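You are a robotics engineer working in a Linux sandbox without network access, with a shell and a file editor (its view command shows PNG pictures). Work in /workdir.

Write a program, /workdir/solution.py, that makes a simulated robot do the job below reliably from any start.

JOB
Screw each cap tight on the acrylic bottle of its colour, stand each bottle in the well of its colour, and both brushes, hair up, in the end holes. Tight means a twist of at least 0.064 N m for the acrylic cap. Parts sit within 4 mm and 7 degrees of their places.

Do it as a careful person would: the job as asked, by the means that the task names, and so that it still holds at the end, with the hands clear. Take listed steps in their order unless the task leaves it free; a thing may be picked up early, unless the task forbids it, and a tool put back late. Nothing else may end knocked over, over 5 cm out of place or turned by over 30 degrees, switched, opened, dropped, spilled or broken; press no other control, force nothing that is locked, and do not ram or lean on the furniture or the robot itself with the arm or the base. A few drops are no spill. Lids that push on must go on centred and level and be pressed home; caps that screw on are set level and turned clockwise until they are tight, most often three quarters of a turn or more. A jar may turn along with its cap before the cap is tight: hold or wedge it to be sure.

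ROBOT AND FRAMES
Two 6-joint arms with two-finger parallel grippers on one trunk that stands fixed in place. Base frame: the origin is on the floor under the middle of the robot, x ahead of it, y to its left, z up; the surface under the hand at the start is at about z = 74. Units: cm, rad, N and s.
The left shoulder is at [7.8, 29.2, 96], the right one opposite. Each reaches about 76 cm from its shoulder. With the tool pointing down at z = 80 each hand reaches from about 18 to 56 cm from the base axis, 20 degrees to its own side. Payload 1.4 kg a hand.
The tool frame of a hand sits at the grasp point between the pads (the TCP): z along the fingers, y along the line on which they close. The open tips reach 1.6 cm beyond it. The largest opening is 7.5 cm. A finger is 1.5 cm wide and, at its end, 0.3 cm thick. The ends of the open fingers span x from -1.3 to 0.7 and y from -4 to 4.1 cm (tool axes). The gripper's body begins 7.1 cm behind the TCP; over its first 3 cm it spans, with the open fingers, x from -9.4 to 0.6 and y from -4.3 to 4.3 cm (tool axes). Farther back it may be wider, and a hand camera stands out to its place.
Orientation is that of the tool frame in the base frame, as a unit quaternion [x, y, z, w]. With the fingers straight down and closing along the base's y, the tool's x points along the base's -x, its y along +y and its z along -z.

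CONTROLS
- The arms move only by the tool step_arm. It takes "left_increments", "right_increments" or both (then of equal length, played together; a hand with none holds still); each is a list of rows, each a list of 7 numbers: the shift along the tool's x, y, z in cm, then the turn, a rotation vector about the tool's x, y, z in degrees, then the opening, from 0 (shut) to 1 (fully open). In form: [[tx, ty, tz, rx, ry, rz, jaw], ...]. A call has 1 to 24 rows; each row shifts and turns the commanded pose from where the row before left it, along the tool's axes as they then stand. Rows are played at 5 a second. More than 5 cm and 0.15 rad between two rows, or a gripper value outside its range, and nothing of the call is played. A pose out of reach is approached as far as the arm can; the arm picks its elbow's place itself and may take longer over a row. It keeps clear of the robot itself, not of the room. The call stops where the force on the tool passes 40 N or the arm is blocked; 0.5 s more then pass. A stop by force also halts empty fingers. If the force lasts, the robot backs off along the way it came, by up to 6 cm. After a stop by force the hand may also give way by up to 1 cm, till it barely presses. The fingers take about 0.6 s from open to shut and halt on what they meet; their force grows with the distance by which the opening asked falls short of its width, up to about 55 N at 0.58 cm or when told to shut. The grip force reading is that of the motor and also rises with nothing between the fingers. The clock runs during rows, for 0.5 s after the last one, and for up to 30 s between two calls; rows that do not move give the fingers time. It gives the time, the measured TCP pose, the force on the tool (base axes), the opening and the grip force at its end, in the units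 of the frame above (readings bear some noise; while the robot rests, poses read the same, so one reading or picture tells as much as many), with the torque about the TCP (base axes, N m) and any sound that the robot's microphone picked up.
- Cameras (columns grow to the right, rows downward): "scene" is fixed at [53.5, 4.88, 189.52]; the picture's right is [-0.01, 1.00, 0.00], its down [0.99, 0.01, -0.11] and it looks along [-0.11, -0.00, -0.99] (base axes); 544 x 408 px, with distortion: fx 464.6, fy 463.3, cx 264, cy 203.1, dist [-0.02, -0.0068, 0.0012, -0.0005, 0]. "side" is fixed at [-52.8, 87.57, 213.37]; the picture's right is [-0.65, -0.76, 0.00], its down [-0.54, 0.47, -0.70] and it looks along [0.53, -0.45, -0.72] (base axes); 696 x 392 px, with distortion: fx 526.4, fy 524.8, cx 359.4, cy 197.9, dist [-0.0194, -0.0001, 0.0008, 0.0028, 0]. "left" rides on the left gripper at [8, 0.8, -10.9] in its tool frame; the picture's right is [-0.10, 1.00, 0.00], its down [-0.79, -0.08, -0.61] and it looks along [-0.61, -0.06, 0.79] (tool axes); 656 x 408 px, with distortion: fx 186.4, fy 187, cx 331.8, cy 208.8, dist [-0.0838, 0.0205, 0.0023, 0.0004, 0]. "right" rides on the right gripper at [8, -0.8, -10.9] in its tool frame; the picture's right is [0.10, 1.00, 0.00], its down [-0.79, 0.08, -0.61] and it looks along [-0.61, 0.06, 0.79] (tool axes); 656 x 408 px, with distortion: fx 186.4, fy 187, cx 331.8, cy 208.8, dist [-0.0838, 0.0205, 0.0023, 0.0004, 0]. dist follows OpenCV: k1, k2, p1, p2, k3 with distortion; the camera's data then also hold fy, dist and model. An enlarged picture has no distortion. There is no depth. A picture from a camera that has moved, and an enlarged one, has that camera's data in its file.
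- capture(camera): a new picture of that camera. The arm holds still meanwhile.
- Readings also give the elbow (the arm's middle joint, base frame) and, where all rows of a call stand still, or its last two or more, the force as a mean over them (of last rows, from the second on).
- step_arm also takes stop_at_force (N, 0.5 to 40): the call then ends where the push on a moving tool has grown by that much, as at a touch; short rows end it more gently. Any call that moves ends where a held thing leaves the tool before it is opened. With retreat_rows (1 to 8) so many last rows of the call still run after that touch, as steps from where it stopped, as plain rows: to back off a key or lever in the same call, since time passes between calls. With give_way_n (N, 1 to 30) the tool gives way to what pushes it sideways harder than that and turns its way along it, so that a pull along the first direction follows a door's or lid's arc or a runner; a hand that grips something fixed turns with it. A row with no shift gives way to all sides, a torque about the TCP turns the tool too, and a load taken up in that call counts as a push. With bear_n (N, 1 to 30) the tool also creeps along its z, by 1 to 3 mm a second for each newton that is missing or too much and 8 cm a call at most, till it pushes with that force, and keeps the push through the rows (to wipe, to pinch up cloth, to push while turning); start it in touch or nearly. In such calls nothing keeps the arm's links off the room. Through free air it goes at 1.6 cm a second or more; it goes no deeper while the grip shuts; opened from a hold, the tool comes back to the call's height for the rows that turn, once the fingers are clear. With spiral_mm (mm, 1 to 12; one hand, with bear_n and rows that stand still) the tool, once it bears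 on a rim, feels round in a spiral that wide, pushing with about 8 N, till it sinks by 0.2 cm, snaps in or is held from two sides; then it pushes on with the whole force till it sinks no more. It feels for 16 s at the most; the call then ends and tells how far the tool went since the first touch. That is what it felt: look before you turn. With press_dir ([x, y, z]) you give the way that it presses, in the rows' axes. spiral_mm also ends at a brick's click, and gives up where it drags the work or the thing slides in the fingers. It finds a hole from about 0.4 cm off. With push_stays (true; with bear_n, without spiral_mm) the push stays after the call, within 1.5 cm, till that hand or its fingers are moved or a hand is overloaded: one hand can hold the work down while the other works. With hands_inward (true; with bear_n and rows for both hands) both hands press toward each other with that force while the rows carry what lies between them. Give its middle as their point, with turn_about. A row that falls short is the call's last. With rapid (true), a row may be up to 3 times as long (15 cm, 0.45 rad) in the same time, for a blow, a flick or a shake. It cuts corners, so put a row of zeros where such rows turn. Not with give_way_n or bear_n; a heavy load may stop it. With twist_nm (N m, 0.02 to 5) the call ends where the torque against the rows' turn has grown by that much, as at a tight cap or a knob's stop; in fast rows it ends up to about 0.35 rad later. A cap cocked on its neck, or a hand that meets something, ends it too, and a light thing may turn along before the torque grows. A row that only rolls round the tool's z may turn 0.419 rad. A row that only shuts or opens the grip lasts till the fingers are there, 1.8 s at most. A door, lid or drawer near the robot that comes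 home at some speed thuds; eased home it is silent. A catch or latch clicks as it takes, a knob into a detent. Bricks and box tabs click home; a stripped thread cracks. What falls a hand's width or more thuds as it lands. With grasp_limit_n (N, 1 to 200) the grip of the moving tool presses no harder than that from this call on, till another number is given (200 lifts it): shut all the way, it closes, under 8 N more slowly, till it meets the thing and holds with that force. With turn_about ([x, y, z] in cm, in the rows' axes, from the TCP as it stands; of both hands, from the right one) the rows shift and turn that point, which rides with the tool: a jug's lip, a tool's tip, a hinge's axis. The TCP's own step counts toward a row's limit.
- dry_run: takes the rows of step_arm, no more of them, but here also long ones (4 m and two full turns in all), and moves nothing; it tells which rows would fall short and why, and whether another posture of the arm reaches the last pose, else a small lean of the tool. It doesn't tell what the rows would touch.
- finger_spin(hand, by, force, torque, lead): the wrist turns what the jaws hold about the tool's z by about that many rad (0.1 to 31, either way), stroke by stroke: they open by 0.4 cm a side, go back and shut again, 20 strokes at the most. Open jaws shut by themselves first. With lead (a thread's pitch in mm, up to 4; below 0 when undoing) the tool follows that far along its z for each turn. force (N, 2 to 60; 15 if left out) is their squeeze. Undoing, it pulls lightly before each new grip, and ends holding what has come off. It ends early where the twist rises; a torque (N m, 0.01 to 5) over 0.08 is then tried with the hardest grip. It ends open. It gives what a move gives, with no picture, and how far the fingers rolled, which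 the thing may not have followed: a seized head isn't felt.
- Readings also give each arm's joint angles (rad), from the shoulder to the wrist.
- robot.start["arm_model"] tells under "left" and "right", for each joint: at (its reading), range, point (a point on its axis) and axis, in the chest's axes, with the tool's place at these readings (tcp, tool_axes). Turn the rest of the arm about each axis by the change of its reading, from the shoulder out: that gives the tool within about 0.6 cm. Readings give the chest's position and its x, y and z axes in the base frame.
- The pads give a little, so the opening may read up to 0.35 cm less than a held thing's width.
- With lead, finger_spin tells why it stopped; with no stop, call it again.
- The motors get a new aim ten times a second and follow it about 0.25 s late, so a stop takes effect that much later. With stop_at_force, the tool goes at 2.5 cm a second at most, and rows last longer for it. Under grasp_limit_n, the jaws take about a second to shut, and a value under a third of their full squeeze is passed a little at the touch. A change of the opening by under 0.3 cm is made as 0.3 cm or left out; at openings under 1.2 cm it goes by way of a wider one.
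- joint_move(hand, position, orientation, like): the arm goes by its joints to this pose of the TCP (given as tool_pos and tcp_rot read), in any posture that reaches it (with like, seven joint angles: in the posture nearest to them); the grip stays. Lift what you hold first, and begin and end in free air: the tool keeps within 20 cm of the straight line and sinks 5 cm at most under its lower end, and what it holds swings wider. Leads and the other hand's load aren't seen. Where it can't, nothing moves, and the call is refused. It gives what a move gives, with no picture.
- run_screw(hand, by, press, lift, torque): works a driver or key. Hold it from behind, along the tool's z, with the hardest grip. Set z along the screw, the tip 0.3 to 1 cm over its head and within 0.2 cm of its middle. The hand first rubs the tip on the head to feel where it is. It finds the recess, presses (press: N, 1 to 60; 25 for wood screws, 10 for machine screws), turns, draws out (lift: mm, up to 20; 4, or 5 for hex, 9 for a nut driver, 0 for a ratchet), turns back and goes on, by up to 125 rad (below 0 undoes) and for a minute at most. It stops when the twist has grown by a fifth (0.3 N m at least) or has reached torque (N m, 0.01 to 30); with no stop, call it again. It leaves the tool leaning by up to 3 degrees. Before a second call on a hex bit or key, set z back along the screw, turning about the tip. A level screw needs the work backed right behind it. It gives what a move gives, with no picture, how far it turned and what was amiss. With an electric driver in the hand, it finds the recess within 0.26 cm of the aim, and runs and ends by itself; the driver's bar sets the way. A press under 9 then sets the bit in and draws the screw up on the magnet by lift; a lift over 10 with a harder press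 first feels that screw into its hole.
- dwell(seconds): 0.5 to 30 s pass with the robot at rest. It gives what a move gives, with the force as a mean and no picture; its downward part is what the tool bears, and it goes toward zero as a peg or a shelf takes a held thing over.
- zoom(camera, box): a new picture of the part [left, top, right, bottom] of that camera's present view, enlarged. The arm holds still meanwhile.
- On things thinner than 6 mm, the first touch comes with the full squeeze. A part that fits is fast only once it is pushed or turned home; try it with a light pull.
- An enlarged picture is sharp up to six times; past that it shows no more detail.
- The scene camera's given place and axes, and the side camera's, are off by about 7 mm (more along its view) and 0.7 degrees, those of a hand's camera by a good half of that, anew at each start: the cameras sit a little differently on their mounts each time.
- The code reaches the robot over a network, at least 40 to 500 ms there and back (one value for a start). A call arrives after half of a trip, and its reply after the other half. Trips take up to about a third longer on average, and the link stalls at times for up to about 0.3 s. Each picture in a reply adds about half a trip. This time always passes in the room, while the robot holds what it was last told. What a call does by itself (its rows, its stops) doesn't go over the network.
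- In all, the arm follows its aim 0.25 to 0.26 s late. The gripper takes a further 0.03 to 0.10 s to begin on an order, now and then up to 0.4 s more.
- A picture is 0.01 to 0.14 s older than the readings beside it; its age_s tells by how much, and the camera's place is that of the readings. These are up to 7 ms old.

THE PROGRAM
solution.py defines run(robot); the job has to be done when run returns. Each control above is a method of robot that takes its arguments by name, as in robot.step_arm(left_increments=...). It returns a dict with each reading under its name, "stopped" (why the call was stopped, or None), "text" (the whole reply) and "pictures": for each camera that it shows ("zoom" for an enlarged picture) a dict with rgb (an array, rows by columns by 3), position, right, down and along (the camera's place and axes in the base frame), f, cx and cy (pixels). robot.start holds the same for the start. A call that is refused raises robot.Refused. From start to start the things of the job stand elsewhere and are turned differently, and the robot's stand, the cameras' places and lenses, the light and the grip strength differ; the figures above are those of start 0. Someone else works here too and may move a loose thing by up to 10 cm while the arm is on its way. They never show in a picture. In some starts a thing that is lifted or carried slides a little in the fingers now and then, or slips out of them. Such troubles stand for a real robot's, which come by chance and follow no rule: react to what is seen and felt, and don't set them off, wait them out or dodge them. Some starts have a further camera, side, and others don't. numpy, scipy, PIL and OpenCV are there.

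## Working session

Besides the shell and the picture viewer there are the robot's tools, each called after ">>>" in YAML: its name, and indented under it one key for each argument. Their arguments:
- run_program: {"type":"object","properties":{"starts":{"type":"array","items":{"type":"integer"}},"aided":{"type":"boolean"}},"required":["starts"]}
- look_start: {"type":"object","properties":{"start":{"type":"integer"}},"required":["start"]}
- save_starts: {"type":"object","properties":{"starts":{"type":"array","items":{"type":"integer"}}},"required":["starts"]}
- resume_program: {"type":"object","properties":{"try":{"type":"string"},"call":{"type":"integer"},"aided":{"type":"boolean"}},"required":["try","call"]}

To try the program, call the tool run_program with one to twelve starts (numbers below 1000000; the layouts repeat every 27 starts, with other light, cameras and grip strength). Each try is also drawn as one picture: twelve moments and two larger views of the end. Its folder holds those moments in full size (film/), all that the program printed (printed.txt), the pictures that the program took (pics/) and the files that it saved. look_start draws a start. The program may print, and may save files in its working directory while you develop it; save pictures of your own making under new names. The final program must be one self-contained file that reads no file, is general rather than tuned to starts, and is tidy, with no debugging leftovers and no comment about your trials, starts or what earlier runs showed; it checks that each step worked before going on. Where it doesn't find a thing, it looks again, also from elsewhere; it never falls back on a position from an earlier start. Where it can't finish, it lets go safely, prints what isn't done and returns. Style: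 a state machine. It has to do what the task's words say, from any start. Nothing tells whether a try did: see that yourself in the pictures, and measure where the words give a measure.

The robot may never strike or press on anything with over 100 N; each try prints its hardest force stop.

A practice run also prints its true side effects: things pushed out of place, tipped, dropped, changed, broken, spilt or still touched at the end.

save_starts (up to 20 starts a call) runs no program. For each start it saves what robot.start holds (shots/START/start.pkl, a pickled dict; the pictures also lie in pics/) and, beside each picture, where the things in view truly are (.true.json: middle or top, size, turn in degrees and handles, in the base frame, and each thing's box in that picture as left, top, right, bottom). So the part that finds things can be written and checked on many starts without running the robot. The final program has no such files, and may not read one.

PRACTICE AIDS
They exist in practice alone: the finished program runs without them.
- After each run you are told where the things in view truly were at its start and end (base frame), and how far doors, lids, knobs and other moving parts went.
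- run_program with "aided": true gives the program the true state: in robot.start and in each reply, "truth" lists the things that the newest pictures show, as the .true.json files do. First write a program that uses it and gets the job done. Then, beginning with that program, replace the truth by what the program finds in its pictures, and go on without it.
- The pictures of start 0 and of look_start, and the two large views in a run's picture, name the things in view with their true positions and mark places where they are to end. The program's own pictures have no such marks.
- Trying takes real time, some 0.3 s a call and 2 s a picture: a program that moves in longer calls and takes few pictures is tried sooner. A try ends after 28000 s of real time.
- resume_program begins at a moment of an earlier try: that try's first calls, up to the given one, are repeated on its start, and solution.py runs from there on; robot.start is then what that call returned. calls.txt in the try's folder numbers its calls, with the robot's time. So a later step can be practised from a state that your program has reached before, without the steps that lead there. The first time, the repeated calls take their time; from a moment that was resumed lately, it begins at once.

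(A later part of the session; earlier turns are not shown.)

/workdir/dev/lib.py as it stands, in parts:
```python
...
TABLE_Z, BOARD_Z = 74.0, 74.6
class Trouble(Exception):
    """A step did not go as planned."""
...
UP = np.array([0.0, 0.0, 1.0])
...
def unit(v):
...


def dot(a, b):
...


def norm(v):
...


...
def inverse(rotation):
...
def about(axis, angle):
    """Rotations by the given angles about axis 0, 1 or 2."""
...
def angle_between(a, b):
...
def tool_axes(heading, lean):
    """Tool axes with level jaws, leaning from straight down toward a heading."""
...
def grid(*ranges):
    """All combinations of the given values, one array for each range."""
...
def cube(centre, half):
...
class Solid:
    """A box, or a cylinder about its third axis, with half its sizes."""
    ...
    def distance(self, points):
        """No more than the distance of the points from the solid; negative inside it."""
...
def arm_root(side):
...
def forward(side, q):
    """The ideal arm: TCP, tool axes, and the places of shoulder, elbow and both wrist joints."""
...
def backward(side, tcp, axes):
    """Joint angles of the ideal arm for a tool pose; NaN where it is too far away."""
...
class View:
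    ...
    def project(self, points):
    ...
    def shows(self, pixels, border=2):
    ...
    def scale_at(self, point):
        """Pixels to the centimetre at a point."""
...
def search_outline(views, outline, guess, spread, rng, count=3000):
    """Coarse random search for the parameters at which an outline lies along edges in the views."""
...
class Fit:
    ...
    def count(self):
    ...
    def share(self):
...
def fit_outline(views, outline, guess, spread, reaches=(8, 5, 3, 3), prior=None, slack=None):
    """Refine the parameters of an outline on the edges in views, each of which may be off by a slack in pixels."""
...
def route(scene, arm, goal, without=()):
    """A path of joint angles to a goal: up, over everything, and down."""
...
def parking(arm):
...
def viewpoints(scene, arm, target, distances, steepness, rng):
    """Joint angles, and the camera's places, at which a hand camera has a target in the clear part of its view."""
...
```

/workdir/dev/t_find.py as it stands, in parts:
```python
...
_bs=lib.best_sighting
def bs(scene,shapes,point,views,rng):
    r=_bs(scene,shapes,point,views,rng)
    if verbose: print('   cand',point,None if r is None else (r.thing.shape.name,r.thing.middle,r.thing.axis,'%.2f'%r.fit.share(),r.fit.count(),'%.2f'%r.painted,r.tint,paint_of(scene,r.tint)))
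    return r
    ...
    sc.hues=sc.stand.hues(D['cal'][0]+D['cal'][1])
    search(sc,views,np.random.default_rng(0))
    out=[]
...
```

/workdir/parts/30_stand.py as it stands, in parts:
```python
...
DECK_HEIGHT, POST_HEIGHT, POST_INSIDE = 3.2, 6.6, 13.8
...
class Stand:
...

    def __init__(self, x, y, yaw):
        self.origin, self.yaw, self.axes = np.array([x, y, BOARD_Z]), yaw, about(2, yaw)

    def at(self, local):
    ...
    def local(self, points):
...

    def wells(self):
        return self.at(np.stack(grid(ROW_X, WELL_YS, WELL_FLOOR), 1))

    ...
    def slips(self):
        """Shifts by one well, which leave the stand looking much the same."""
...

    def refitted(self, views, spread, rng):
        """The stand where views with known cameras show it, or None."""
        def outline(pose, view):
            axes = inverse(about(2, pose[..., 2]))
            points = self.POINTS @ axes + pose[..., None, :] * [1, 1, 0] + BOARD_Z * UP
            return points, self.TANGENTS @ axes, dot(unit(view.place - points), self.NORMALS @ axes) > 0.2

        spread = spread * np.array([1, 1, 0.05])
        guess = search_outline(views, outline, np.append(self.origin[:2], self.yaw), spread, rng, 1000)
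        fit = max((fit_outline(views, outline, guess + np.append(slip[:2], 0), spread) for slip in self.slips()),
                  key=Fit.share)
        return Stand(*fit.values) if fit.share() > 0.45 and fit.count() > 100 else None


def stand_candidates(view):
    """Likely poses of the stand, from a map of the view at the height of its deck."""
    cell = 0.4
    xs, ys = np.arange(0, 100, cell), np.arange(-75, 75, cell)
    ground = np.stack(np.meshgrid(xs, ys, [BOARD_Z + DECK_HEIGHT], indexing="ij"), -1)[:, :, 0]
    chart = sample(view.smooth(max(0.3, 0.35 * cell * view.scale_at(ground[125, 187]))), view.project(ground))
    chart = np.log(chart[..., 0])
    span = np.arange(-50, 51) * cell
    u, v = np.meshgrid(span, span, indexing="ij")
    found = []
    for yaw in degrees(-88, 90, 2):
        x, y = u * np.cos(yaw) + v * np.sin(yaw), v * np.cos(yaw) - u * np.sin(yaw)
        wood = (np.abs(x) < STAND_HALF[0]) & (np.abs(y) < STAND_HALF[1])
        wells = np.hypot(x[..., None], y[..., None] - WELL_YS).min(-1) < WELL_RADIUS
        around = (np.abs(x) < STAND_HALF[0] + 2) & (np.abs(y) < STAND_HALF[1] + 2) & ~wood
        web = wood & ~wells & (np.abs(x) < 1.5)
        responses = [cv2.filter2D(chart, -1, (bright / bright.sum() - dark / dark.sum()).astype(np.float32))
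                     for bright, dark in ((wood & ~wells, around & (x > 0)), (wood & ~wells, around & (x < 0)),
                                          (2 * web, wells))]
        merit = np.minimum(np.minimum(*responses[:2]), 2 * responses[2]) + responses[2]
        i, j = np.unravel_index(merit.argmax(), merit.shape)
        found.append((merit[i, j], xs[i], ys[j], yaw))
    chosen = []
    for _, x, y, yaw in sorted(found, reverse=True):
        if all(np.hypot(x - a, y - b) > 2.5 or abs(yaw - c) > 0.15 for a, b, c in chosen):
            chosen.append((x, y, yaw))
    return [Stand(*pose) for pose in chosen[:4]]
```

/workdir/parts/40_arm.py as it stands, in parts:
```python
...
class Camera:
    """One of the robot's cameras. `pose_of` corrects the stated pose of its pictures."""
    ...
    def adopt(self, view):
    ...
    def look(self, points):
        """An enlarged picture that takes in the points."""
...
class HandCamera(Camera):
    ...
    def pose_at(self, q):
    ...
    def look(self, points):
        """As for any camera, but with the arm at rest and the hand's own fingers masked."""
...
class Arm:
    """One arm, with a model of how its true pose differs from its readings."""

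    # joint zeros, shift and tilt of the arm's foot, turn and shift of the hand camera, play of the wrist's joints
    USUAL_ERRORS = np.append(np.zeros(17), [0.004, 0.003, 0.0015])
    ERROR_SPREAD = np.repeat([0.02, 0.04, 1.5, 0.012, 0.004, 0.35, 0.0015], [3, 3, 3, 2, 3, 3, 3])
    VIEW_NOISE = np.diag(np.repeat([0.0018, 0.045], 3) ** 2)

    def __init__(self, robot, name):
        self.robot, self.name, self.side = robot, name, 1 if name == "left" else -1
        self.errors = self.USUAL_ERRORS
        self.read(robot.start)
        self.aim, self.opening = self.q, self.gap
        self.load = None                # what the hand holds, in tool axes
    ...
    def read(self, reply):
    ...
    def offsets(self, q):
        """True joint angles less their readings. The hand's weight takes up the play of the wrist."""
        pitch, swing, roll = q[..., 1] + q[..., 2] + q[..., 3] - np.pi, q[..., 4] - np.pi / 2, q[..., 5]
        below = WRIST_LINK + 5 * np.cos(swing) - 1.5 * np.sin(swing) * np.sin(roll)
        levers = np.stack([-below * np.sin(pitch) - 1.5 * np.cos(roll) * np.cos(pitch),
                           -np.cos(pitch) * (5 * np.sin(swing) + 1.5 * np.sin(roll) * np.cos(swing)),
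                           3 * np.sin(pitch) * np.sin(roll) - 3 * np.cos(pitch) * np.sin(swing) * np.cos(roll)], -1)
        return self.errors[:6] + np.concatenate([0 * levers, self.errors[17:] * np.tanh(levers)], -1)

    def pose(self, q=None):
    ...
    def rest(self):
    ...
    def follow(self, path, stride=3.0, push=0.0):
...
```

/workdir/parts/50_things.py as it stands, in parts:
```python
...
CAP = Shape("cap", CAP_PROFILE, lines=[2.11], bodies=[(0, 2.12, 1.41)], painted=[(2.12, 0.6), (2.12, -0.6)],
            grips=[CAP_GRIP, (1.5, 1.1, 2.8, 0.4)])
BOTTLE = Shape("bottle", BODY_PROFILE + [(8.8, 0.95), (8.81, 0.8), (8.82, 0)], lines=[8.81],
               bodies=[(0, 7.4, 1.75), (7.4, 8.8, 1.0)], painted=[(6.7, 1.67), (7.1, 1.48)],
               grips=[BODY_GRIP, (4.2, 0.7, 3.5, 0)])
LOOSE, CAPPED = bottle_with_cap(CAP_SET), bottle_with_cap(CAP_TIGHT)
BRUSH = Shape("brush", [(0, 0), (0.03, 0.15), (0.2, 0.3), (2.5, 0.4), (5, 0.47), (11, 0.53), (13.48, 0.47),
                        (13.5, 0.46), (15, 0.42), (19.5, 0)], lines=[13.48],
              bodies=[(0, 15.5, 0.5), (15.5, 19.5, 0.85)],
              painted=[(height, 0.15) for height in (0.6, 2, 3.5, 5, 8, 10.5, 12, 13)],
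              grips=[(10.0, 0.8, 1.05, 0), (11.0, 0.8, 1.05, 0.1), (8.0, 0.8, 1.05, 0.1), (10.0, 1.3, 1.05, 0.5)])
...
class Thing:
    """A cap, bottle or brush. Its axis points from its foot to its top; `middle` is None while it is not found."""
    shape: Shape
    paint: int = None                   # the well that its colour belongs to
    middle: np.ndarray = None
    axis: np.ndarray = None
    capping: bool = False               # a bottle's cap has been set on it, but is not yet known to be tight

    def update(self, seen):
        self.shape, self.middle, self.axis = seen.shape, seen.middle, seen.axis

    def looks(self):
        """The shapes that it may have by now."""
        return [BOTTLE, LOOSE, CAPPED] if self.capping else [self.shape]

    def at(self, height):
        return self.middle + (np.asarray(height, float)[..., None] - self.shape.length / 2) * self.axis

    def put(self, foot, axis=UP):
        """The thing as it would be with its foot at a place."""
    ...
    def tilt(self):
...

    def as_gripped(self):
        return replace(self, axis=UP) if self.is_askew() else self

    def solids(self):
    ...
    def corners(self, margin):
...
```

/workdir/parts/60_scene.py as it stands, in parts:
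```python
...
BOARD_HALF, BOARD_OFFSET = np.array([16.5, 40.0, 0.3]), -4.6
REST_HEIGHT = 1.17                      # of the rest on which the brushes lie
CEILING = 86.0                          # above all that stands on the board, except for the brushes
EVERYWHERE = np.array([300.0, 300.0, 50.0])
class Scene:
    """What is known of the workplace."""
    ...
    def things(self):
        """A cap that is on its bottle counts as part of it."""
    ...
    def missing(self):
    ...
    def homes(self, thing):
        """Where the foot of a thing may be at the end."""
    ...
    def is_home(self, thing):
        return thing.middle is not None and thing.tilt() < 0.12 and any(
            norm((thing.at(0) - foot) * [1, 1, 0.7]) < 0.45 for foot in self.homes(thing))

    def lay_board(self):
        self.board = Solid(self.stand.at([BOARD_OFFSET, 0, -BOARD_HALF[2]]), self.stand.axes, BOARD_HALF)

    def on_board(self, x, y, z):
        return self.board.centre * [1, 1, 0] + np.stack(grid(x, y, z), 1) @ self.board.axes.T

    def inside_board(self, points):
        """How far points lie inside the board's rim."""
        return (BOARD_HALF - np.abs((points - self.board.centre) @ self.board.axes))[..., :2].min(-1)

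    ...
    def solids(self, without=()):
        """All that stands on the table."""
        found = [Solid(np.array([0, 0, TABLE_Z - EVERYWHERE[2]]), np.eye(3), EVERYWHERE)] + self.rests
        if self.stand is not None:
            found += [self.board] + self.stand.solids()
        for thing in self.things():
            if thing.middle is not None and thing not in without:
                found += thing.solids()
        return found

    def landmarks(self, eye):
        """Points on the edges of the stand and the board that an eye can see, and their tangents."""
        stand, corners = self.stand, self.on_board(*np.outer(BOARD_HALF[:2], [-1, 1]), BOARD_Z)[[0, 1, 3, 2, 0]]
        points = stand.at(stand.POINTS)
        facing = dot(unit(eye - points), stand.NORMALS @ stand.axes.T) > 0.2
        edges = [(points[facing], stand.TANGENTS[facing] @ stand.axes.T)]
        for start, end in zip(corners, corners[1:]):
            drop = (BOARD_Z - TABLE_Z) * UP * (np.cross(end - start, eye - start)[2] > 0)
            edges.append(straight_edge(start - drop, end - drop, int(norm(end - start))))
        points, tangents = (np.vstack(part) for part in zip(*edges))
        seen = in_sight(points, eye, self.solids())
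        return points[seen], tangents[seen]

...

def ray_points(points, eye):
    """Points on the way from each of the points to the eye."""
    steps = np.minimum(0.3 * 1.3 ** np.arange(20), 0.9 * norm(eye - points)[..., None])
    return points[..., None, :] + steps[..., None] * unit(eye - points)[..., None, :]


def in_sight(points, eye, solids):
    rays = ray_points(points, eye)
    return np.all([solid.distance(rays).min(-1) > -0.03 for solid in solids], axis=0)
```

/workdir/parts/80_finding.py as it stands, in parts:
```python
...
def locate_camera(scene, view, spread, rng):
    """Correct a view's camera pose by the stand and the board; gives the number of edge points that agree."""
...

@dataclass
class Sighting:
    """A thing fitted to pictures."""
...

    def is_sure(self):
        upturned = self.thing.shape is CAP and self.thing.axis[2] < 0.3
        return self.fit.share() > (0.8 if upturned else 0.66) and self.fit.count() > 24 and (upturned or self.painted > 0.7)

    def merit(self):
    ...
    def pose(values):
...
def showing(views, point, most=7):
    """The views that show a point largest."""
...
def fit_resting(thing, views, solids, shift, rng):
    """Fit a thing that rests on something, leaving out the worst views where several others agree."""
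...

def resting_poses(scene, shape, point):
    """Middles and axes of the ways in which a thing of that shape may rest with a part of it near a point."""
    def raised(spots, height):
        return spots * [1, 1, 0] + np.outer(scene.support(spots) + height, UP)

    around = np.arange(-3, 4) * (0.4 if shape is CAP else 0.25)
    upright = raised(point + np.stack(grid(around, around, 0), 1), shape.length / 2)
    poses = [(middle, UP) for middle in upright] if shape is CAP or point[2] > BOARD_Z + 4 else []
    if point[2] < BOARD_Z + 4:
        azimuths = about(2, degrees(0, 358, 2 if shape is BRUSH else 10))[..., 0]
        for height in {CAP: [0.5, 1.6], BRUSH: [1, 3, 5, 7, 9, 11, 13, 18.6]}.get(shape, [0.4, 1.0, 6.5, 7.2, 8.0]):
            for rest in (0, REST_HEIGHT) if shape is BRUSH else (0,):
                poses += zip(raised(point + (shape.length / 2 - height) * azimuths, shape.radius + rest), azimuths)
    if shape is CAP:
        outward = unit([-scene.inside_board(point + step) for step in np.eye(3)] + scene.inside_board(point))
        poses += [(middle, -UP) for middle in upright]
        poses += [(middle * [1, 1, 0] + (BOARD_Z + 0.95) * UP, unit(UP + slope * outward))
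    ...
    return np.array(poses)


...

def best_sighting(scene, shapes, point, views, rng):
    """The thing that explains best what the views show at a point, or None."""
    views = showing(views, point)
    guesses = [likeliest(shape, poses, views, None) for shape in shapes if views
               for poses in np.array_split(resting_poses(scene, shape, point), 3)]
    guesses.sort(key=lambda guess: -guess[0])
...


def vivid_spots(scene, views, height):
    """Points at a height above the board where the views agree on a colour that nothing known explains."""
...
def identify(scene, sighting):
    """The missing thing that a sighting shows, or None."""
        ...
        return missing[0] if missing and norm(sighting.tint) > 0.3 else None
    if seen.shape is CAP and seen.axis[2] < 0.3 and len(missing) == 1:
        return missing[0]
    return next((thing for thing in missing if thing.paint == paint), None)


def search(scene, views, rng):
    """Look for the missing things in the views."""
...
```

```bash
cd /workdir && ls runs; cat dev/exp9.py; cat runs/014*/log.txt | cut -c1-200 | head -70; cat dev/exp10.py; cat dev/t_prof.py | head -30
```

```text
002_start1
004_start0
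005_start0
005_start1
005_start7
006_start0
007_start0
008_start0
009_start0
010_start6
011_start6
012_start6
013_start6
014_start6
015_start0
016_start0
017_start0
018_start11
018_start16
018_start2
018_start21
018_start24
018_start26
018_start28
018_start4
018_start6
018_start8
C=1/np.array([300,300,300,23,23,23.])
def jac(side,q):
    t,a,_=forward(side,q+np.vstack([np.zeros(6),1e-5*np.eye(6)])); return (t[1:]-t[0]).T/1e-5/100
def run(robot):
    robot=Counting(robot,75)
    arms,stand=load_state('s6above',robot)
    a=arms['left']; b=arms['right']; h='left'
    bot=np.array([27,-5.4,74.6]); D=[]; last=[None]
    def state(tag,r=None,q=None,n=0):
        a.camera.look(ball(a.pose()[0]+[0,0,-3],4.5))
        c,bo=tr(robot,'acrylic cap',a.pose()[0]),tr(robot,'acrylic bottle',a.pose()[0])
        rel=(c[1]-bo[1]); 
        if last[0] is not None: rel=last[0]+(rel-last[0]+240)%360-240
        last[0]=rel
        P(tag,a.pose()[0],'roll %.0f'%np.degrees(a.q[5]),r['left_ft_force'][2],r['left_moment'][2],r['left_finger_gap'],(r['stopped'] or '')[:200],r.get('sound'),'cap',*c,'bot',*bo,'REL',rel)
        return np.array(bo[0])
    hd=np.arctan2(bot[1]-30,bot[0]-6); R=tool_axes(hd+1.7,0)
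    def push(z,r0,r1,F,n,dz=0,**o):
        q=a.joints(np.array([*bot[:2],z])+np.linspace(0,dz,n+1)[:,None]*UP,tool_axes(hd+np.linspace(r0,r1,n+1),0))
        aims=np.array([x+C*(jac(1,x).T@[0,0,-F]) for x in q])
        aims[1:]+=JOINT_FRICTION*np.clip(np.diff(q,axis=0)/.005,-1,1)
        return a.send(aims[1:],**o),q[-1]
    go(a,[*bot[:2],85.0],R,stride=.5,tol=.05)
    z=84.9; a.grip(0,200)
    ts=[.05,.05,.05,.05,.064,.064,.08,.08,.09,.1,.12]
    for stroke,t in enumerate(ts):
        r,q=push(z,1.7,1.7,26,3); state('press',r,q)
        r,q=push(z,1.7,-1.6 if stroke<4 else 1.0,26,24 if stroke<4 else 14,dz=-.16 if stroke<4 else 0,twist_nm=t); state('turn %d tw %.3f'%(stroke,t),r,q)
        if r['stopped']: a.opening=3.8; a.send(np.tile(a.aim,(2,1))); a.swing_to(a.q)
        else: push(z,-1.6,-1.6,0,2); a.grip(3.8)
        bot[:2]=state('open',r)[:2]
        z=84.9-min(stroke+1,4)*.15
        if stroke<4: go(a,[*bot[:2],z+.1],tool_axes(hd,0))
        go(a,[*bot[:2],z+.1],R,tol=.06); r=a.grip(0,200); state('regrip',r)
        z=a.pose()[0][2]
    a.grip(4.5); r=go(a,[*bot[:2],90],R); state('up',r)
   settle 0.07
press [26.85 -5.16 84.49] roll 88 23.9 0.1 2.67  None cap [27.0, -5.3, 84.0] -115.0 1 bot [27.0, -5.3, 79.0] -62.0 0 REL -53.0
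turn 0 tw 0.050 [26.75 -5.15 84.3 ] roll -88 25.9 0.06 2.67  None cap [27.0, -5.3, 83.8] 56.0 1 bot [27.0, -5.3, 79.0] -64.0 0 REL -240.0
open [27.12 -5.52 84.95] roll -89 25.9 0.06 2.67  None cap [27.1, -5.4, 83.8] 56.0 0 bot [27.1, -5.4, 79.0] -64.0 0 REL -240.0
   settle 0.03
regrip [27.11 -5.39 84.86] roll 88 0.9 0.0 2.62  None cap [27.0, -5.4, 83.8] 56.0 0 bot [27.0, -5.4, 79.0] -64.0 0 REL -240.0
press [26.89 -5.26 84.34] roll 88 23.5 0.08 2.62  None cap [27.1, -5.5, 83.8] 56.0 0 bot [27.1, -5.5, 79.0] -64.0 0 REL -240.0
turn 1 tw 0.050 [26.87 -5.27 84.17] roll -88 23.0 0.03 2.65  None cap [27.2, -5.4, 83.7] -135.0 1 bot [27.1, -5.4, 79.0] -65.0 1 REL -430.0
open [27.17 -5.46 84.7 ] roll -89 23.0 0.03 2.65  None cap [27.0, -5.4, 83.7] -135.0 0 bot [27.0, -5.4, 79.0] -65.0 0 REL -430.0
   settle 0.05
regrip [27.07 -5.41 84.68] roll 88 0.6 -0.06 2.65  None cap [27.1, -5.4, 83.7] -134.0 0 bot [27.1, -5.4, 79.0] -65.0 0 REL -429.0
press [26.87 -5.14 84.19] roll 88 23.9 -0.01 2.65  None cap [27.1, -5.3, 83.6] -134.0 0 bot [27.1, -5.3, 79.0] -65.0 0 REL -429.0
turn 2 tw 0.050 [26.85 -5.17 83.99] roll -88 24.2 0.06 2.65  None cap [27.1, -5.3, 83.5] 36.0 1 bot [27.1, -5.3, 79.0] -66.0 1 REL -618.0
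open [27.18 -5.36 84.5 ] roll -90 24.2 0.06 2.65  None cap [27.1, -5.3, 83.5] 37.0 0 bot [27.1, -5.3, 79.0] -66.0 0 REL -617.0
   settle 0.05
regrip [27.12 -5.34 84.55] roll 88 -0.4 0.04 2.67  None cap [27.1, -5.3, 83.5] 36.0 0 bot [27.1, -5.3, 79.0] -66.0 0 REL -618.0
press [26.94 -5.01 84.03] roll 87 24.3 0.0 2.67  None cap [27.1, -5.3, 83.5] 37.0 0 bot [27.1, -5.3, 79.0] -66.0 0 REL -617.0
turn 3 tw 0.050 [26.96 -5.36 84.29] roll -58 4.0 -0.05 2.67 stopped in row 21 (left hand): the torque grew by the amount asked; the commanded pose is now the measured one None cap [27.0, -5.1, 83.4] -
open [26.93 -5.25 84.18] roll -57 4.0 -0.05 2.67 stopped in row 21 (left hand): the torque grew by the amount asked; the commanded pose is now the measured one None cap [27.0, -5.2, 83.4] -120.0 0 bot
   settle 0.03
regrip [27.07 -5.19 84.44] roll 88 -0.4 -0.05 2.67  None cap [27.1, -5.1, 83.4] -120.0 1 bot [27.2, -5.2, 79.1] -68.0 1 REL -772.0
press [27.02 -4.98 83.91] roll 88 21.8 0.03 2.65  None cap [27.2, -5.2, 83.4] -120.0 0 bot [27.3, -5.2, 79.0] -68.0 0 REL -772.0
turn 4 tw 0.064 [27.09 -5.21 84.2 ] roll 86 8.2 -0.14 2.65 stopped in row 3 (left hand): the torque grew by the amount asked; the commanded pose is now the measured one None cap [27.2, -5.2, 83.4] -12
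open [26.99 -5.09 84.08] roll 87 8.2 -0.14 2.65 stopped in row 3 (left hand): the torque grew by the amount asked; the commanded pose is now the measured one None cap [27.3, -5.2, 83.4] -121.0 0 bot [
   settle 0.03
regrip [27.31 -5.17 84.39] roll 88 0.2 -0.02 2.65  None cap [27.2, -5.2, 83.4] -121.0 0 bot [27.2, -5.2, 79.0] -68.0 0 REL -773.0
press [27.09 -4.86 83.89] roll 87 23.4 0.05 2.65  None cap [27.2, -5.2, 83.4] -121.0 0 bot [27.2, -5.2, 79.0] -68.0 0 REL -773.0
turn 5 tw 0.064 [27.25 -5.15 84.23] roll 85 8.2 -0.13 2.65 stopped in row 3 (left hand): the torque grew by the amount asked; the commanded pose is now the measured one None cap [27.2, -5.2, 83.4] -12
open [27.05 -4.89 84.05] roll 86 8.2 -0.13 2.65 stopped in row 3 (left hand): the torque grew by the amount asked; the commanded pose is now the measured one None cap [27.2, -5.2, 83.4] -122.0 0 bot [
   settle 0.04
regrip [27.15 -5.12 84.42] roll 88 -0.2 -0.1 2.65  None cap [27.1, -5.1, 83.4] -122.0 0 bot [27.1, -5.1, 79.0] -70.0 0 REL -772.0
press [27.04 -4.93 83.95] roll 87 23.7 0.08 2.65  None cap [27.1, -5.2, 83.4] -122.0 0 bot [27.1, -5.2, 79.0] -70.0 0 REL -772.0
turn 6 tw 0.080 [27.14 -5.19 84.26] roll 85 8.2 -0.09 2.65 stopped in row 3 (left hand): the torque grew by the amount asked; the commanded pose is now the measured one None cap [27.1, -5.2, 83.4] -12
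open [26.92 -5.02 84.11] roll 86 8.2 -0.09 2.65 stopped in row 3 (left hand): the torque grew by the amount asked; the commanded pose is now the measured one None cap [27.1, -5.2, 83.4] -124.0 0 bot [
   settle 0.08
regrip [27.05 -5.08 84.47] roll 88 -0.3 -0.06 2.65  None cap [27.0, -5.1, 83.4] -124.0 1 bot [27.0, -5.1, 79.0] -71.0 1 REL -773.0
press [26.99 -4.9  84.02] roll 87 21.9 0.06 2.62  None cap [27.0, -5.1, 83.4] -124.0 0 bot [27.0, -5.1, 79.0] -71.0 0 REL -773.0
turn 7 tw 0.080 [27.03 -5.13 84.32] roll 86 8.3 -0.11 2.62 stopped in row 3 (left hand): the torque grew by the amount asked; the commanded pose is now the measured one None cap [27.0, -5.2, 83.4] -12
open [26.98 -5.1  84.27] roll 86 8.3 -0.11 2.62 stopped in row 3 (left hand): the torque grew by the amount asked; the commanded pose is now the measured one None cap [27.0, -5.2, 83.4] -125.0 0 bot [
   settle 0.06
regrip [27.05 -5.19 84.46] roll 87 1.9 0.02 2.65  None cap [27.0, -5.2, 83.4] -125.0 0 bot [27.0, -5.2, 79.0] -73.0 0 REL -772.0
press [26.84 -4.92 84.03] roll 87 24.3 0.03 2.65  None cap [27.0, -5.2, 83.4] -125.0 0 bot [27.0, -5.2, 79.0] -73.0 0 REL -772.0
turn 8 tw 0.090 [26.94 -5.23 84.37] roll 85 9.2 -0.07 2.65 stopped in row 3 (left hand): the torque grew by the amount asked; the commanded pose is now the measured one None cap [27.0, -5.2, 83.4] -12
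open [26.74 -5.01 84.18] roll 86 9.2 -0.07 2.65 stopped in row 3 (left hand): the torque grew by the amount asked; the commanded pose is now the measured one None cap [27.0, -5.2, 83.4] -127.0 0 bot [
   settle 0.04
regrip [27.05 -5.24 84.4 ] roll 88 0.4 -0.05 2.62  None cap [27.0, -5.2, 83.4] -126.0 0 bot [27.0, -5.2, 79.0] -74.0 0 REL -772.0
press [26.87 -4.91 83.91] roll 88 23.4 0.03 2.62  None cap [27.0, -5.2, 83.4] -126.0 0 bot [27.0, -5.2, 79.0] -74.0 0 REL -772.0
turn 9 tw 0.100 [26.96 -5.17 84.22] roll 86 9.0 -0.1 2.62 stopped in row 3 (left hand): the torque grew by the amount asked; the commanded pose is now the measured one None cap [27.0, -5.2, 83.4] -128
open [26.88 -5.07 84.07] roll 87 9.0 -0.1 2.62 stopped in row 3 (left hand): the torque grew by the amount asked; the commanded pose is now the measured one None cap [27.0, -5.2, 83.4] -128.0 0 bot [2
   settle 0.02
regrip [27.01 -5.16 84.37] roll 88 0.0 -0.03 2.62  None cap [26.9, -5.2, 83.4] -128.0 1 bot [26.9, -5.2, 79.0] -75.0 0 REL -773.0
press [26.81 -4.97 83.87] roll 88 24.2 0.01 2.62  None cap [26.9, -5.2, 83.4] -127.0 0 bot [26.9, -5.2, 79.0] -75.0 0 REL -772.0
turn 10 tw 0.120 [26.92 -5.22 84.2 ] roll 86 8.4 -0.12 2.62 stopped in row 3 (left hand): the torque grew by the amount asked; the commanded pose is now the measured one None cap [27.0, -5.2, 83.4] -1
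open [26.76 -5.01 84.  ] roll 86 8.4 -0.12 2.62 stopped in row 3 (left hand): the torque grew by the amount asked; the commanded pose is now the measured one None cap [26.9, -5.3, 83.4] -129.0 0 bot [
   settle 0.05
regrip [26.91 -5.34 84.42] roll 88 0.3 -0.04 2.62  None cap [27.0, -5.3, 83.4] -129.0 0 bot [26.9, -5.3, 79.0] -76.0 0 REL -773.0
up [26.94 -5.21 89.86] roll 87 -3.2 0.04 4.54  None cap [26.9, -5.3, 83.4] -129.0 0 bot [26.9, -5.3, 79.0] -76.0 0 REL -773.0
def run(robot):
    robot=Counting(robot)
    arms,stand,rng=setup(robot,('left','right'))
    [setattr(a,"views",None) for a in arms.values()]; save_state("s0cal",robot,(arms,stand))
    T=robot.capture(camera='scene')['truth']; out=[]
    for a in arms.values(): a.views=None
    def close(t,n,dist,r):
        c=np.array(t['centre']); a=arms['left' if c[1]>0 else 'right']; N=3000
        axes=tool_axes(rng.uniform(-3,3,N),rng.uniform(-.3,1.2,N))@about(0,rng.uniform(-.4,.4,N))
        look=axes@[-.25,0,.968]; cam=c-look*rng.uniform(dist,dist+8,(N,1)); tcp=cam-axes@a.camera.mount_place; q=a.joints(tcp,axes)
        good=(joint_room(q)>.1)&(tcp[:,2]>87)&(cam[:,2]>87)&(stand.local(tcp)[:,0]<9)&(cam[:,0]>20)&(tcp[:,0]>20)
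        if not good.any(): return
        q,look=q[good],look[good]; ch=[np.argmin(look[:,2])]
        while len(ch)<n: ch.append(np.argmax(norm(look[:,None]-look[ch]).min(1)))
        for k in ch:
            a.swing_to(q[k]); a.read(robot.dwell(seconds=.5))
            v=a.camera.look(ball(c,r)); out.append((t,v))
        a.swing_to(park_q(a))
    for t in T:
        if t['name']=='acrylic bottle': close(t,3,22,4.5)
        if t['name']=='acrylic cap': close(t,2,24,2)
        if t['name']=='shader brush': close(t,3,25,8)
    pickle.dump(out,open('/workdir/dev/close0.pkl','wb'))
from ld import *
D=unpickle('/workdir/dev/close0.pkl')
def rect(k,base,axis,s0,s1,r,sc):
    t,v=D[k]; axis=unit(axis); side=unit(np.cross(axis,v.place-base))
    s=np.arange(s0,s1,1/sc); w=np.arange(-r,r,1/sc)
    im=sample(v.rgb,v.project(base+s[None,:,None]*axis+w[:,None,None]*side))[:,:,::-1].copy()
    im=cv2.convertScaleAbs(im,alpha=1.5)
    for x in range(int(np.ceil(s0)),int(s1)+1): cv2.line(im,(int((x-s0)*sc),0),(int((x-s0)*sc),12),(0,255,255),1); cv2.putText(im,str(x),(int((x-s0)*sc)+2,24),0,.4,(0,255,255)); cv2.line(im,(int((x-s0)*sc),im.shape[0]//2-3),(int((x-s0)*sc),im.shape[0]//2+3),(0,0,255),1)
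    for y in np.arange(-2,2.1,.5): cv2.line(im,(0,int((y+r)*sc)),(10,int((y+r)*sc)),(0,255,255),1)
    return im
ims=[]
t=D[9][0]; ax=np.array([np.cos(np.radians(t['yaw']-90)),np.sin(np.radians(t['yaw']-90)),0]); print(t, D[15][0])
ims.append(np.hstack([rect(9,np.array(t['centre'])-4.4*ax,ax,-.5,9.5,2.4,80),rect(13,np.array([47.3,35.9,74.6]),UP,-.5,9.5,2.4,80)]))
ims.append(np.hstack([rect(k,np.array([*D[k][0]['centre'][:2],74.6]),UP,-1,3,2,100) for k in (28,26,24,27)]))
for k in (15,18):
    t=D[k][0]; ax=np.array([np.sin(np.radians(-1)),-1,0])*[-1,1,1]; ax=np.array([-0.0175,-1,0]); ims.append(rect(k,np.array(t['centre'])-9.75*ax,ax,-.3,19.8,2.4,80))
tile(ims,1,'/workdir/view/a.png')
```

```bash
cd /workdir && python3 - <<'P'
import re
# ---- stand: move the fit into the finding part, give it a height
s=open('parts/30_stand.py').read()
a=s.index("    def refitted(self"); b=s.index("def stand_candidates")
s=s[:a].rstrip()+"\n\n\n"+s[b:]
s=s.replace('''    def __init__(self, x, y, yaw):
        self.origin, self.yaw, self.axes = np.array([x, y, BOARD_Z]), yaw, about(2, yaw)
''','''    def __init__(self, x, y, yaw, z=BOARD_Z):
        self.origin, self.yaw, self.axes = np.array([x, y, z]), yaw, about(2, yaw)
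''')
s=s.replace('''    def wells(self):''','''    def edges(self, eye):
        """Points on the edges that face an eye, and their tangents."""
        facing = dot(unit(self.local(eye) - self.POINTS), self.NORMALS) > 0.2
        return self.at(self.POINTS[facing]), self.TANGENTS[facing] @ self.axes.T

    def wells(self):''')
open('parts/30_stand.py','w').write(s)

s=open('parts/60_scene.py').read()
s=s.replace('''        stand, corners = self.stand, self.on_board(*np.outer(BOARD_HALF[:2], [-1, 1]), BOARD_Z)[[0, 1, 3, 2, 0]]
        points = stand.at(stand.POINTS)
        facing = dot(unit(eye - points), stand.NORMALS @ stand.axes.T) > 0.2
        edges = [(points[facing], stand.TANGENTS[facing] @ stand.axes.T)]
''','''        corners = self.on_board(*np.outer(BOARD_HALF[:2], [-1, 1]), BOARD_Z)[[0, 1, 3, 2, 0]]
        edges = [self.stand.edges(eye)]
''')
s=s.replace('''        return thing.middle is not None and thing.tilt() < 0.12 and any(
            norm((thing.at(0) - foot) * [1, 1, 0.7]) < 0.45 for foot in self.homes(thing))
''','''        return thing.middle is not None and thing.tilt() < 0.12 and any(
            norm(thing.at(0) - foot) < 0.9 for foot in self.homes(thing))

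    def lay_rests(self):
        """Put in the bars of the rest under the brushes that lie on it."""
        for brush in self.brushes:
            if brush.middle is not None and brush.tilt() > 1.4 and brush.middle[2] > BOARD_Z + REST_HEIGHT \\
                    and all(rest.distance(brush.at(REST_BARS)).min() > 1.5 for rest in self.rests[::2]):
                axes = about(2, np.arctan2(brush.axis[1], brush.axis[0]))
                self.rests += [Solid(bar * [1, 1, 0] + BOARD_Z * UP, axes, np.array([0.55, 2.4, 1.65]))
                               for bar in brush.at(REST_BARS)]
''')
s=s.replace('''REST_HEIGHT = 1.17                      # of the rest on which the brushes lie
''','''REST_HEIGHT, REST_BARS = 1.17, [4.1, 12.9]     # the rest on which the brushes lie, and where its bars cross them
''')
s=s.replace("and all(rest.distance(brush.at(REST_BARS)).min() > 1.5 for rest in self.rests[::2]):","and all(rest.distance(brush.at(REST_BARS)).min() > 1.0 for rest in self.rests):")
s=s.replace('''        return np.all([solid.distance(rays).min(-1) > -0.03 for solid in solids], axis=0)''','XX')
s=s.replace('''    rays = ray_points(points, eye)
    return np.all([solid.distance(rays).min(-1) > -0.03 for solid in solids], axis=0)''','''    steps = np.minimum(0.3 * 1.3 ** np.arange(20), 0.9 * norm(eye - points)[..., None])
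    rays = points[..., None, :] + steps[..., None] * unit(eye - points)[..., None, :]
    clear = np.ones(points.shape[:-1], bool)
    for solid in solids:
        clear &= solid.distance(rays).min(-1) > -0.03
    return clear''')
a=s.index("def ray_points"); b=s.index("def in_sight")
s=s[:a]+s[b:]
open('parts/60_scene.py','w').write(s)

s=open('parts/50_things.py').read()
s=s.replace('''    def looks(self):
        """The shapes that it may have by now."""
        return [BOTTLE, LOOSE, CAPPED] if self.capping else [self.shape]
''','''    def looks(self):
        """The shapes that it may have by now."""
        return [BOTTLE, LOOSE, CAPPED] if self.capping else [self.shape]

    def shaped(self, shape):
        return replace(self, shape=shape).put(self.at(0), self.axis)
''')
s=s.replace('''    capping: bool = False               # a bottle's cap has been set on it, but is not yet known to be tight
''','''    capping: bool = False               # a bottle's cap has been set on it, but is not yet known to be tight
    failures: int = 0
''')
open('parts/50_things.py','w').write(s)

s=open('parts/40_arm.py').read()
s=s.replace("np.append(np.zeros(17), [0.004, 0.003, 0.0015])","np.append(np.zeros(17), [0.004, 0.003])").replace("[3, 3, 3, 2, 3, 3, 3])","[3, 3, 3, 2, 3, 3, 2])")
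s=s.replace('''        levers = np.stack([-below * np.sin(pitch) - 1.5 * np.cos(roll) * np.cos(pitch),
                           -np.cos(pitch) * (5 * np.sin(swing) + 1.5 * np.sin(roll) * np.cos(swing)),
                           3 * np.sin(pitch) * np.sin(roll) - 3 * np.cos(pitch) * np.sin(swing) * np.cos(roll)], -1)
        return self.errors[:6] + np.concatenate([0 * levers, self.errors[17:] * np.tanh(levers)], -1)
''','''        levers = np.stack([-below * np.sin(pitch) - 1.5 * np.cos(roll) * np.cos(pitch),
                           -np.cos(pitch) * (5 * np.sin(swing) + 1.5 * np.sin(roll) * np.cos(swing))], -1)
        return self.errors[:6] + self.errors[17:] * np.tanh(levers) @ np.eye(6)[3:5]
''')
open('parts/40_arm.py','w').write(s)

s=open('parts/80_finding.py').read()
s=s.replace('''@dataclass
class Sighting:''','''def fit_stand(stand, view, solids, spread, rng):
    """The stand where a view with a known camera shows it, or None."""
    points, tangents = stand.edges(view.place)
    clear = in_sight(points, view.place, solids + stand.solids())

    def outline(pose, _):
        turn = inverse(about(2, pose[..., 3]))
        return (points - stand.origin) @ turn + stand.origin + pose[..., None, :3], tangents @ turn, clear

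    spread = np.array([spread, spread, 0.1 if spread < 0.6 else 0.001, 0.05 * spread])
    guess = search_outline([view], outline, np.zeros(4), spread, rng, 1000)
    fit = max((fit_outline([view], outline, guess + np.append(slip, 0), spread)
               for slip in (stand.slips() if spread[0] > 0.6 else np.zeros((1, 3)))), key=Fit.share)
    x, y, z = stand.origin + fit.values[:3]
    return Stand(x, y, stand.yaw + fit.values[3], z) if fit.share() > 0.55 and fit.count() > 24 else None


@dataclass
class Sighting:''')
s=s.replace('''    def is_sure(self):
        upturned = self.thing.shape is CAP and self.thing.axis[2] < 0.3
        return self.fit.share() > (0.8 if upturned else 0.66) and self.fit.count() > 24 and (upturned or self.painted > 0.7)
''','''    def fits(self):
        return self.fit.share() > 0.66 and self.fit.count() > 20

    def is_sure(self):
        """A cap that doesn't show its coloured top has to fit all the better."""
        return self.fits() and (self.fit.share() > 0.8 if self.thing.is_overturned() else self.painted > 0.7)

    def is_absent(self):
        return self.fit.shown.sum() > 24 and self.fit.share() < 0.5 and self.painted < 0.45
''')
s=s.replace("    if seen.shape is CAP and seen.axis[2] < 0.3 and len(missing) == 1:\n        return missing[0]\n","    if seen.is_overturned() and len(missing) == 1:\n        return missing[0]\n")
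a=s.index("def search(scene")
s=s[:a]+'''def refit(scene, thing, views, rng=None):
    """The best sighting of a known thing at its place, in any shape that it may have; None if no view shows it."""
    views = showing(views, thing.middle)
    return max((fit_resting(thing.shaped(shape), views, scene.solids([thing]), 0.25, rng)
                for shape in thing.looks() if views), key=Sighting.merit, default=None)


def review(scene, views, rng):
    """Check the known things against the views; those that are gone become missing."""
    for thing in scene.things():
        sighting = thing.middle is not None and refit(scene, thing, views, rng)
        if sighting and sighting.is_sure():
            thing.update(sighting.thing)
        elif sighting and sighting.is_absent():
            thing.middle = None


def search(scene, views, rng, overturned):
    """Look for the missing things in the views; gives the vivid spots that stay unexplained."""
    for thing in scene.missing():
        for foot in scene.homes(thing):
            if scene.room_at(foot + 7.5 * UP) > 0:
                sighting = refit(scene, thing.put(foot), views, rng)
                if thing.middle is None and sighting and sighting.is_sure() and identify(scene, sighting) is thing:
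                    thing.update(sighting.thing)
    spots = []
    for height in (7.2, 1.8):
        for point in vivid_spots(scene, views, height):
            shapes = [shape for shape in (BOTTLE, LOOSE, CAPPED) + ((CAP, BRUSH) if height < 4 else ())
                      if any(shape in thing.looks() for thing in scene.missing())]
            if scene.room_at(point) > 0.5:
                sighting = best_sighting(scene, shapes, point, views, rng, overturned)
                thing = sighting and scene.room_at(sighting.thing.middle) > 0.3 and identify(scene, sighting)
                if thing:
                    thing.update(sighting.thing)
                spots.append(point)
    return [point for point in spots if scene.room_at(point) > 1.5]
'''
s=s.replace("def best_sighting(scene, shapes, point, views, rng):","def best_sighting(scene, shapes, point, views, rng, overturned):")
s=s.replace("resting_poses(scene, shape, point), 3)]","resting_poses(scene, shape, point, overturned), 3)]")
s=s.replace("def resting_poses(scene, shape, point):","def resting_poses(scene, shape, point, overturned):")
s=s.replace("    if point[2] < BOARD_Z + 4:\n        azimuths","    if point[2] < BOARD_Z + 4 and (overturned or shape is not CAP):\n        azimuths")
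s=s.replace("poses += [(middle, -UP) for middle in upright]","poses += [(middle, -UP) for middle in upright if overturned]")
open('parts/80_finding.py','w').write(s)

s=open('parts/50_things.py').read()
s=s.replace('''    def as_gripped(self):''','''    def is_overturned(self):
        return self.shape is CAP and self.tilt() > 1.2

    def as_gripped(self):''')
open('parts/50_things.py','w').write(s)
s=open('parts/60_scene.py').read()
s=s.replace('''    def landmarks(self, eye):''','''    def room_at(self, point):
        """How far a point is from anything known but the brushes' rest."""
        return min(solid.distance(point) for solid in self.solids() if solid not in self.rests)

    def landmarks(self, eye):''')
open('parts/60_scene.py','w').write(s)
s=open('dev/t_find.py').read()
s=s.replace("def bs(scene,shapes,point,views,rng):\n    r=_bs(scene,shapes,point,views,rng)","def bs(scene,shapes,point,views,rng,o):\n    r=_bs(scene,shapes,point,views,rng,o)").replace("search(sc,views,np.random.default_rng(0))","search(sc,views,np.random.default_rng(0),False)")
open('dev/t_find.py','w').write(s)
P
cat > parts/85_eyes.py <<'P'
# ----------------------------------------------------------------- looking

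STAND_COUNT = 130                       # edge points that make a view of the whole stand trustworthy


class Surveyor:
    """Moves the hands through free air, and uses the cameras to keep the scene up to date."""

    def __init__(self, robot):
        self.arms = [Arm(robot, name) for name in ("left", "right")]
        self.scene, self.overhead = Scene(self.arms), Camera(robot, "scene")
        self.rng = np.random.default_rng(0)
        self.located = {arm: [] for arm in self.arms}       # views that each arm's errors are learnt from

    def park(self, arm):
        if not arm.parked:
            arm.follow(route(self.scene, arm, parking(arm)))
            arm.parked = True

    def park_both(self):
        for arm in sorted(self.arms, key=lambda arm: -arm.side * arm.pose()[0][1]):
            self.park(arm)

    def move(self, arm, q, stride=3.0):
        """Take a hand to joint angles, with the other hand out of the way."""
        self.park(next(other for other in self.arms if other is not arm))
        arm.follow(route(self.scene, arm, q), stride)

    def look_at(self, points, distances, earlier):
        """A picture of the points by the nearer hand, from another side than earlier ones; None if out of reach."""
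        target = points.mean(0)
        arm = min(self.arms, key=lambda arm: norm(target - arm_root(arm.side)))
        self.park(next(other for other in self.arms if other is not arm))
        q, eyes = viewpoints(self.scene, arm, target, distances, 0.55, self.rng)
        if not len(q):
            return None
        rays = unit(eyes - target)
        others = [unit(view.place - target) for view in earlier if view.shows(view.project(target))]
        novelty = np.min([np.full(len(q), 0.7)] + [angle_between(rays, other) for other in others], axis=0)
        self.move(arm, q[np.argmax(0.6 * rays[:, 2] - 0.12 * norm(q - arm.q) + novelty)])
        view = arm.camera.look(points)
        if locate_camera(self.scene, view, (0.012, 0.35), self.rng):
            self.located[arm].append(view)
        return view

    def look_down(self, points):
        """A picture by the overhead camera, with the arms masked."""
        view = self.overhead.look(points)
        view.hidden = np.zeros(view.rgb.shape[:2], np.float32)
        for arm in self.arms:
            joints = np.vstack([*forward(arm.side, arm.q)[2], arm.camera.pose_at(arm.q)[0]])
            for centre in np.vstack([np.linspace(a, b, 9) for a, b in zip(joints, joints[1:])]):
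                cv2.circle(view.hidden, view.project(centre).astype(int).tolist(), int(7 * view.scale_at(centre)), 1, -1)
        return view

    def stands_in_view(self, look):
        """Poses at which pictures show the stand, each with its picture."""
        for candidate in stand_candidates(look(np.stack(grid([20, 70], [-45, 45], BOARD_Z), 1))):
            view = look(candidate.corners(3))
            stand = fit_stand(candidate, view, [], 0.8, self.rng)
            if stand:
                yield stand, view

    def find_stand(self):
        """Look for the stand on its board from above and, failing that, with each hand."""
        scene = self.scene
        for arm in [None] + self.arms:
            if arm:
                self.move(arm, backward(arm.side, np.array([30, 12 * arm.side, 112]), tool_axes(-0.3 * arm.side, 0.8)))
            for scene.stand, view in self.stands_in_view(arm.camera.look if arm else self.look_down):
                scene.lay_board()
                if locate_camera(scene, view, (0.012, 0.7), self.rng) > STAND_COUNT:
                    if not arm:
                        self.overhead.adopt(view)
                    return
            scene.stand = scene.board = None
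        raise Trouble("the stand is not to be found")

    def follow_stand(self):
        """Find the stand anew if it has been moved on its board."""
        view = self.look_down(self.scene.stand.corners(3))
        if not fit_stand(self.scene.stand, view, self.scene.clutter(), 0.3, self.rng):
            self.scene.stand = next(self.stands_in_view(self.look_down), [self.scene.stand])[0]

    def calibrate(self, arm):
        """Learn an arm's errors from pictures of the stand in many postures."""
        stand, postures = self.scene.stand, []
        views = self.located[arm] = []
        arm.errors = arm.USUAL_ERRORS
        for _ in range(16):
            target = stand.at([0, self.rng.uniform(-4, 4), DECK_HEIGHT])
            self.park(next(other for other in self.arms if other is not arm))
            q, eyes = viewpoints(self.scene, arm, target, (21, 30), 0.6, self.rng)
            q = q[stand.local(eyes)[:, 0] < 4]
            if not len(q):
                continue
            apart = norm((q[:, None] - postures) * [2, 1, 1, 1, 1.5, 0.7]).min(1) if postures else -norm(q - q.mean(0))
            postures.append(q[apart.argmax()])
            self.move(arm, postures[-1])
            view = arm.camera.look(stand.corners(4 if len(views) < 2 else 2))
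            if locate_camera(self.scene, view, (0.015, 0.4) if views else (0.05, 1.5), self.rng) > STAND_COUNT:
                views.append(view)
                if arm.calibrate(views) < 2.5 and len(views) >= 8:
                    return
        raise Trouble(f"the {arm.name} hand's camera doesn't make out the stand")

    def sweep(self):
        """Pictures of the board and the table round it, from above and by both hands."""
        scene, views = self.scene, []
        self.park_both()
        self.follow_stand()
        tiles = [self.look_down(scene.on_board([x - 14, x + 14], [y - 16, y + 16], BOARD_Z))
                 for x, y in zip(*grid([-10, 10], [-42, -14, 14, 42]))]
        for view in tiles:
            locate_camera(scene, view, (0.002, 0.15), self.rng)
        for y, x in zip(*grid([-42, -21, 0, 21, 42], [-9, 9])):
            view = self.look_at(scene.on_board([x - 13, x + 13], [y - 13, y + 13], BOARD_Z + 2), (26, 33), views)
            views += [view] if view else []
        return tiles + views

    def survey(self, views=()):
        """Check all known things and look for the others; where a spot stays unclear, from nearer by."""
        scene, views = self.scene, list(views) + self.sweep()
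        for arm in self.arms:
            self.located[arm] = self.located[arm][:8] + self.located[arm][8:][-16:]
            arm.calibrate(self.located[arm])
        review(scene, views, self.rng)
        for spot in search(scene, views, self.rng, False)[:6]:
            if scene.missing() and scene.room_at(spot) > 1.5:
                near = []
                for _ in range(3):
                    near += filter(None, [self.look_at(cube(spot, 7), (20, 26), near)])
                search(scene, near, self.rng, True)
        if scene.missing():
            search(scene, views, self.rng, True)
P
python3 - <<'P'
s=open('/workdir/parts/60_scene.py').read()
s=s.replace('''    def room_at(self, point):''','''    def clutter(self, without=()):
        return [solid for thing in self.things() if thing.middle is not None and thing not in without
                for solid in thing.solids()]

    def room_at(self, point):''')
s=s.replace('''        for thing in self.things():
            if thing.middle is not None and thing not in without:
                found += thing.solids()
        return found
''','''        return found + self.clutter(without)
''')
open('/workdir/parts/60_scene.py','w').write(s)
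P
dev/build.sh; python3 dev/t_find.py 0 26
```

```text
0 0.14/0 0.13/0 0.05/0 0.08/0 0.13/0 0.08/0 0.08/0 0.05/0 0.07/0 0.14/0 0.09/1 0.07/0 t8 [-176.  -91.   23.   71.  130.]
26 0.08/0 0.03/0 0.25/0 0.02/0 0.14/0 0.12/0 0.29/1 0.10/0 0.10/0 0.09/2 0.07/1 0.04/1 t9 [-174.  -91.   23.   72.  129.]
```

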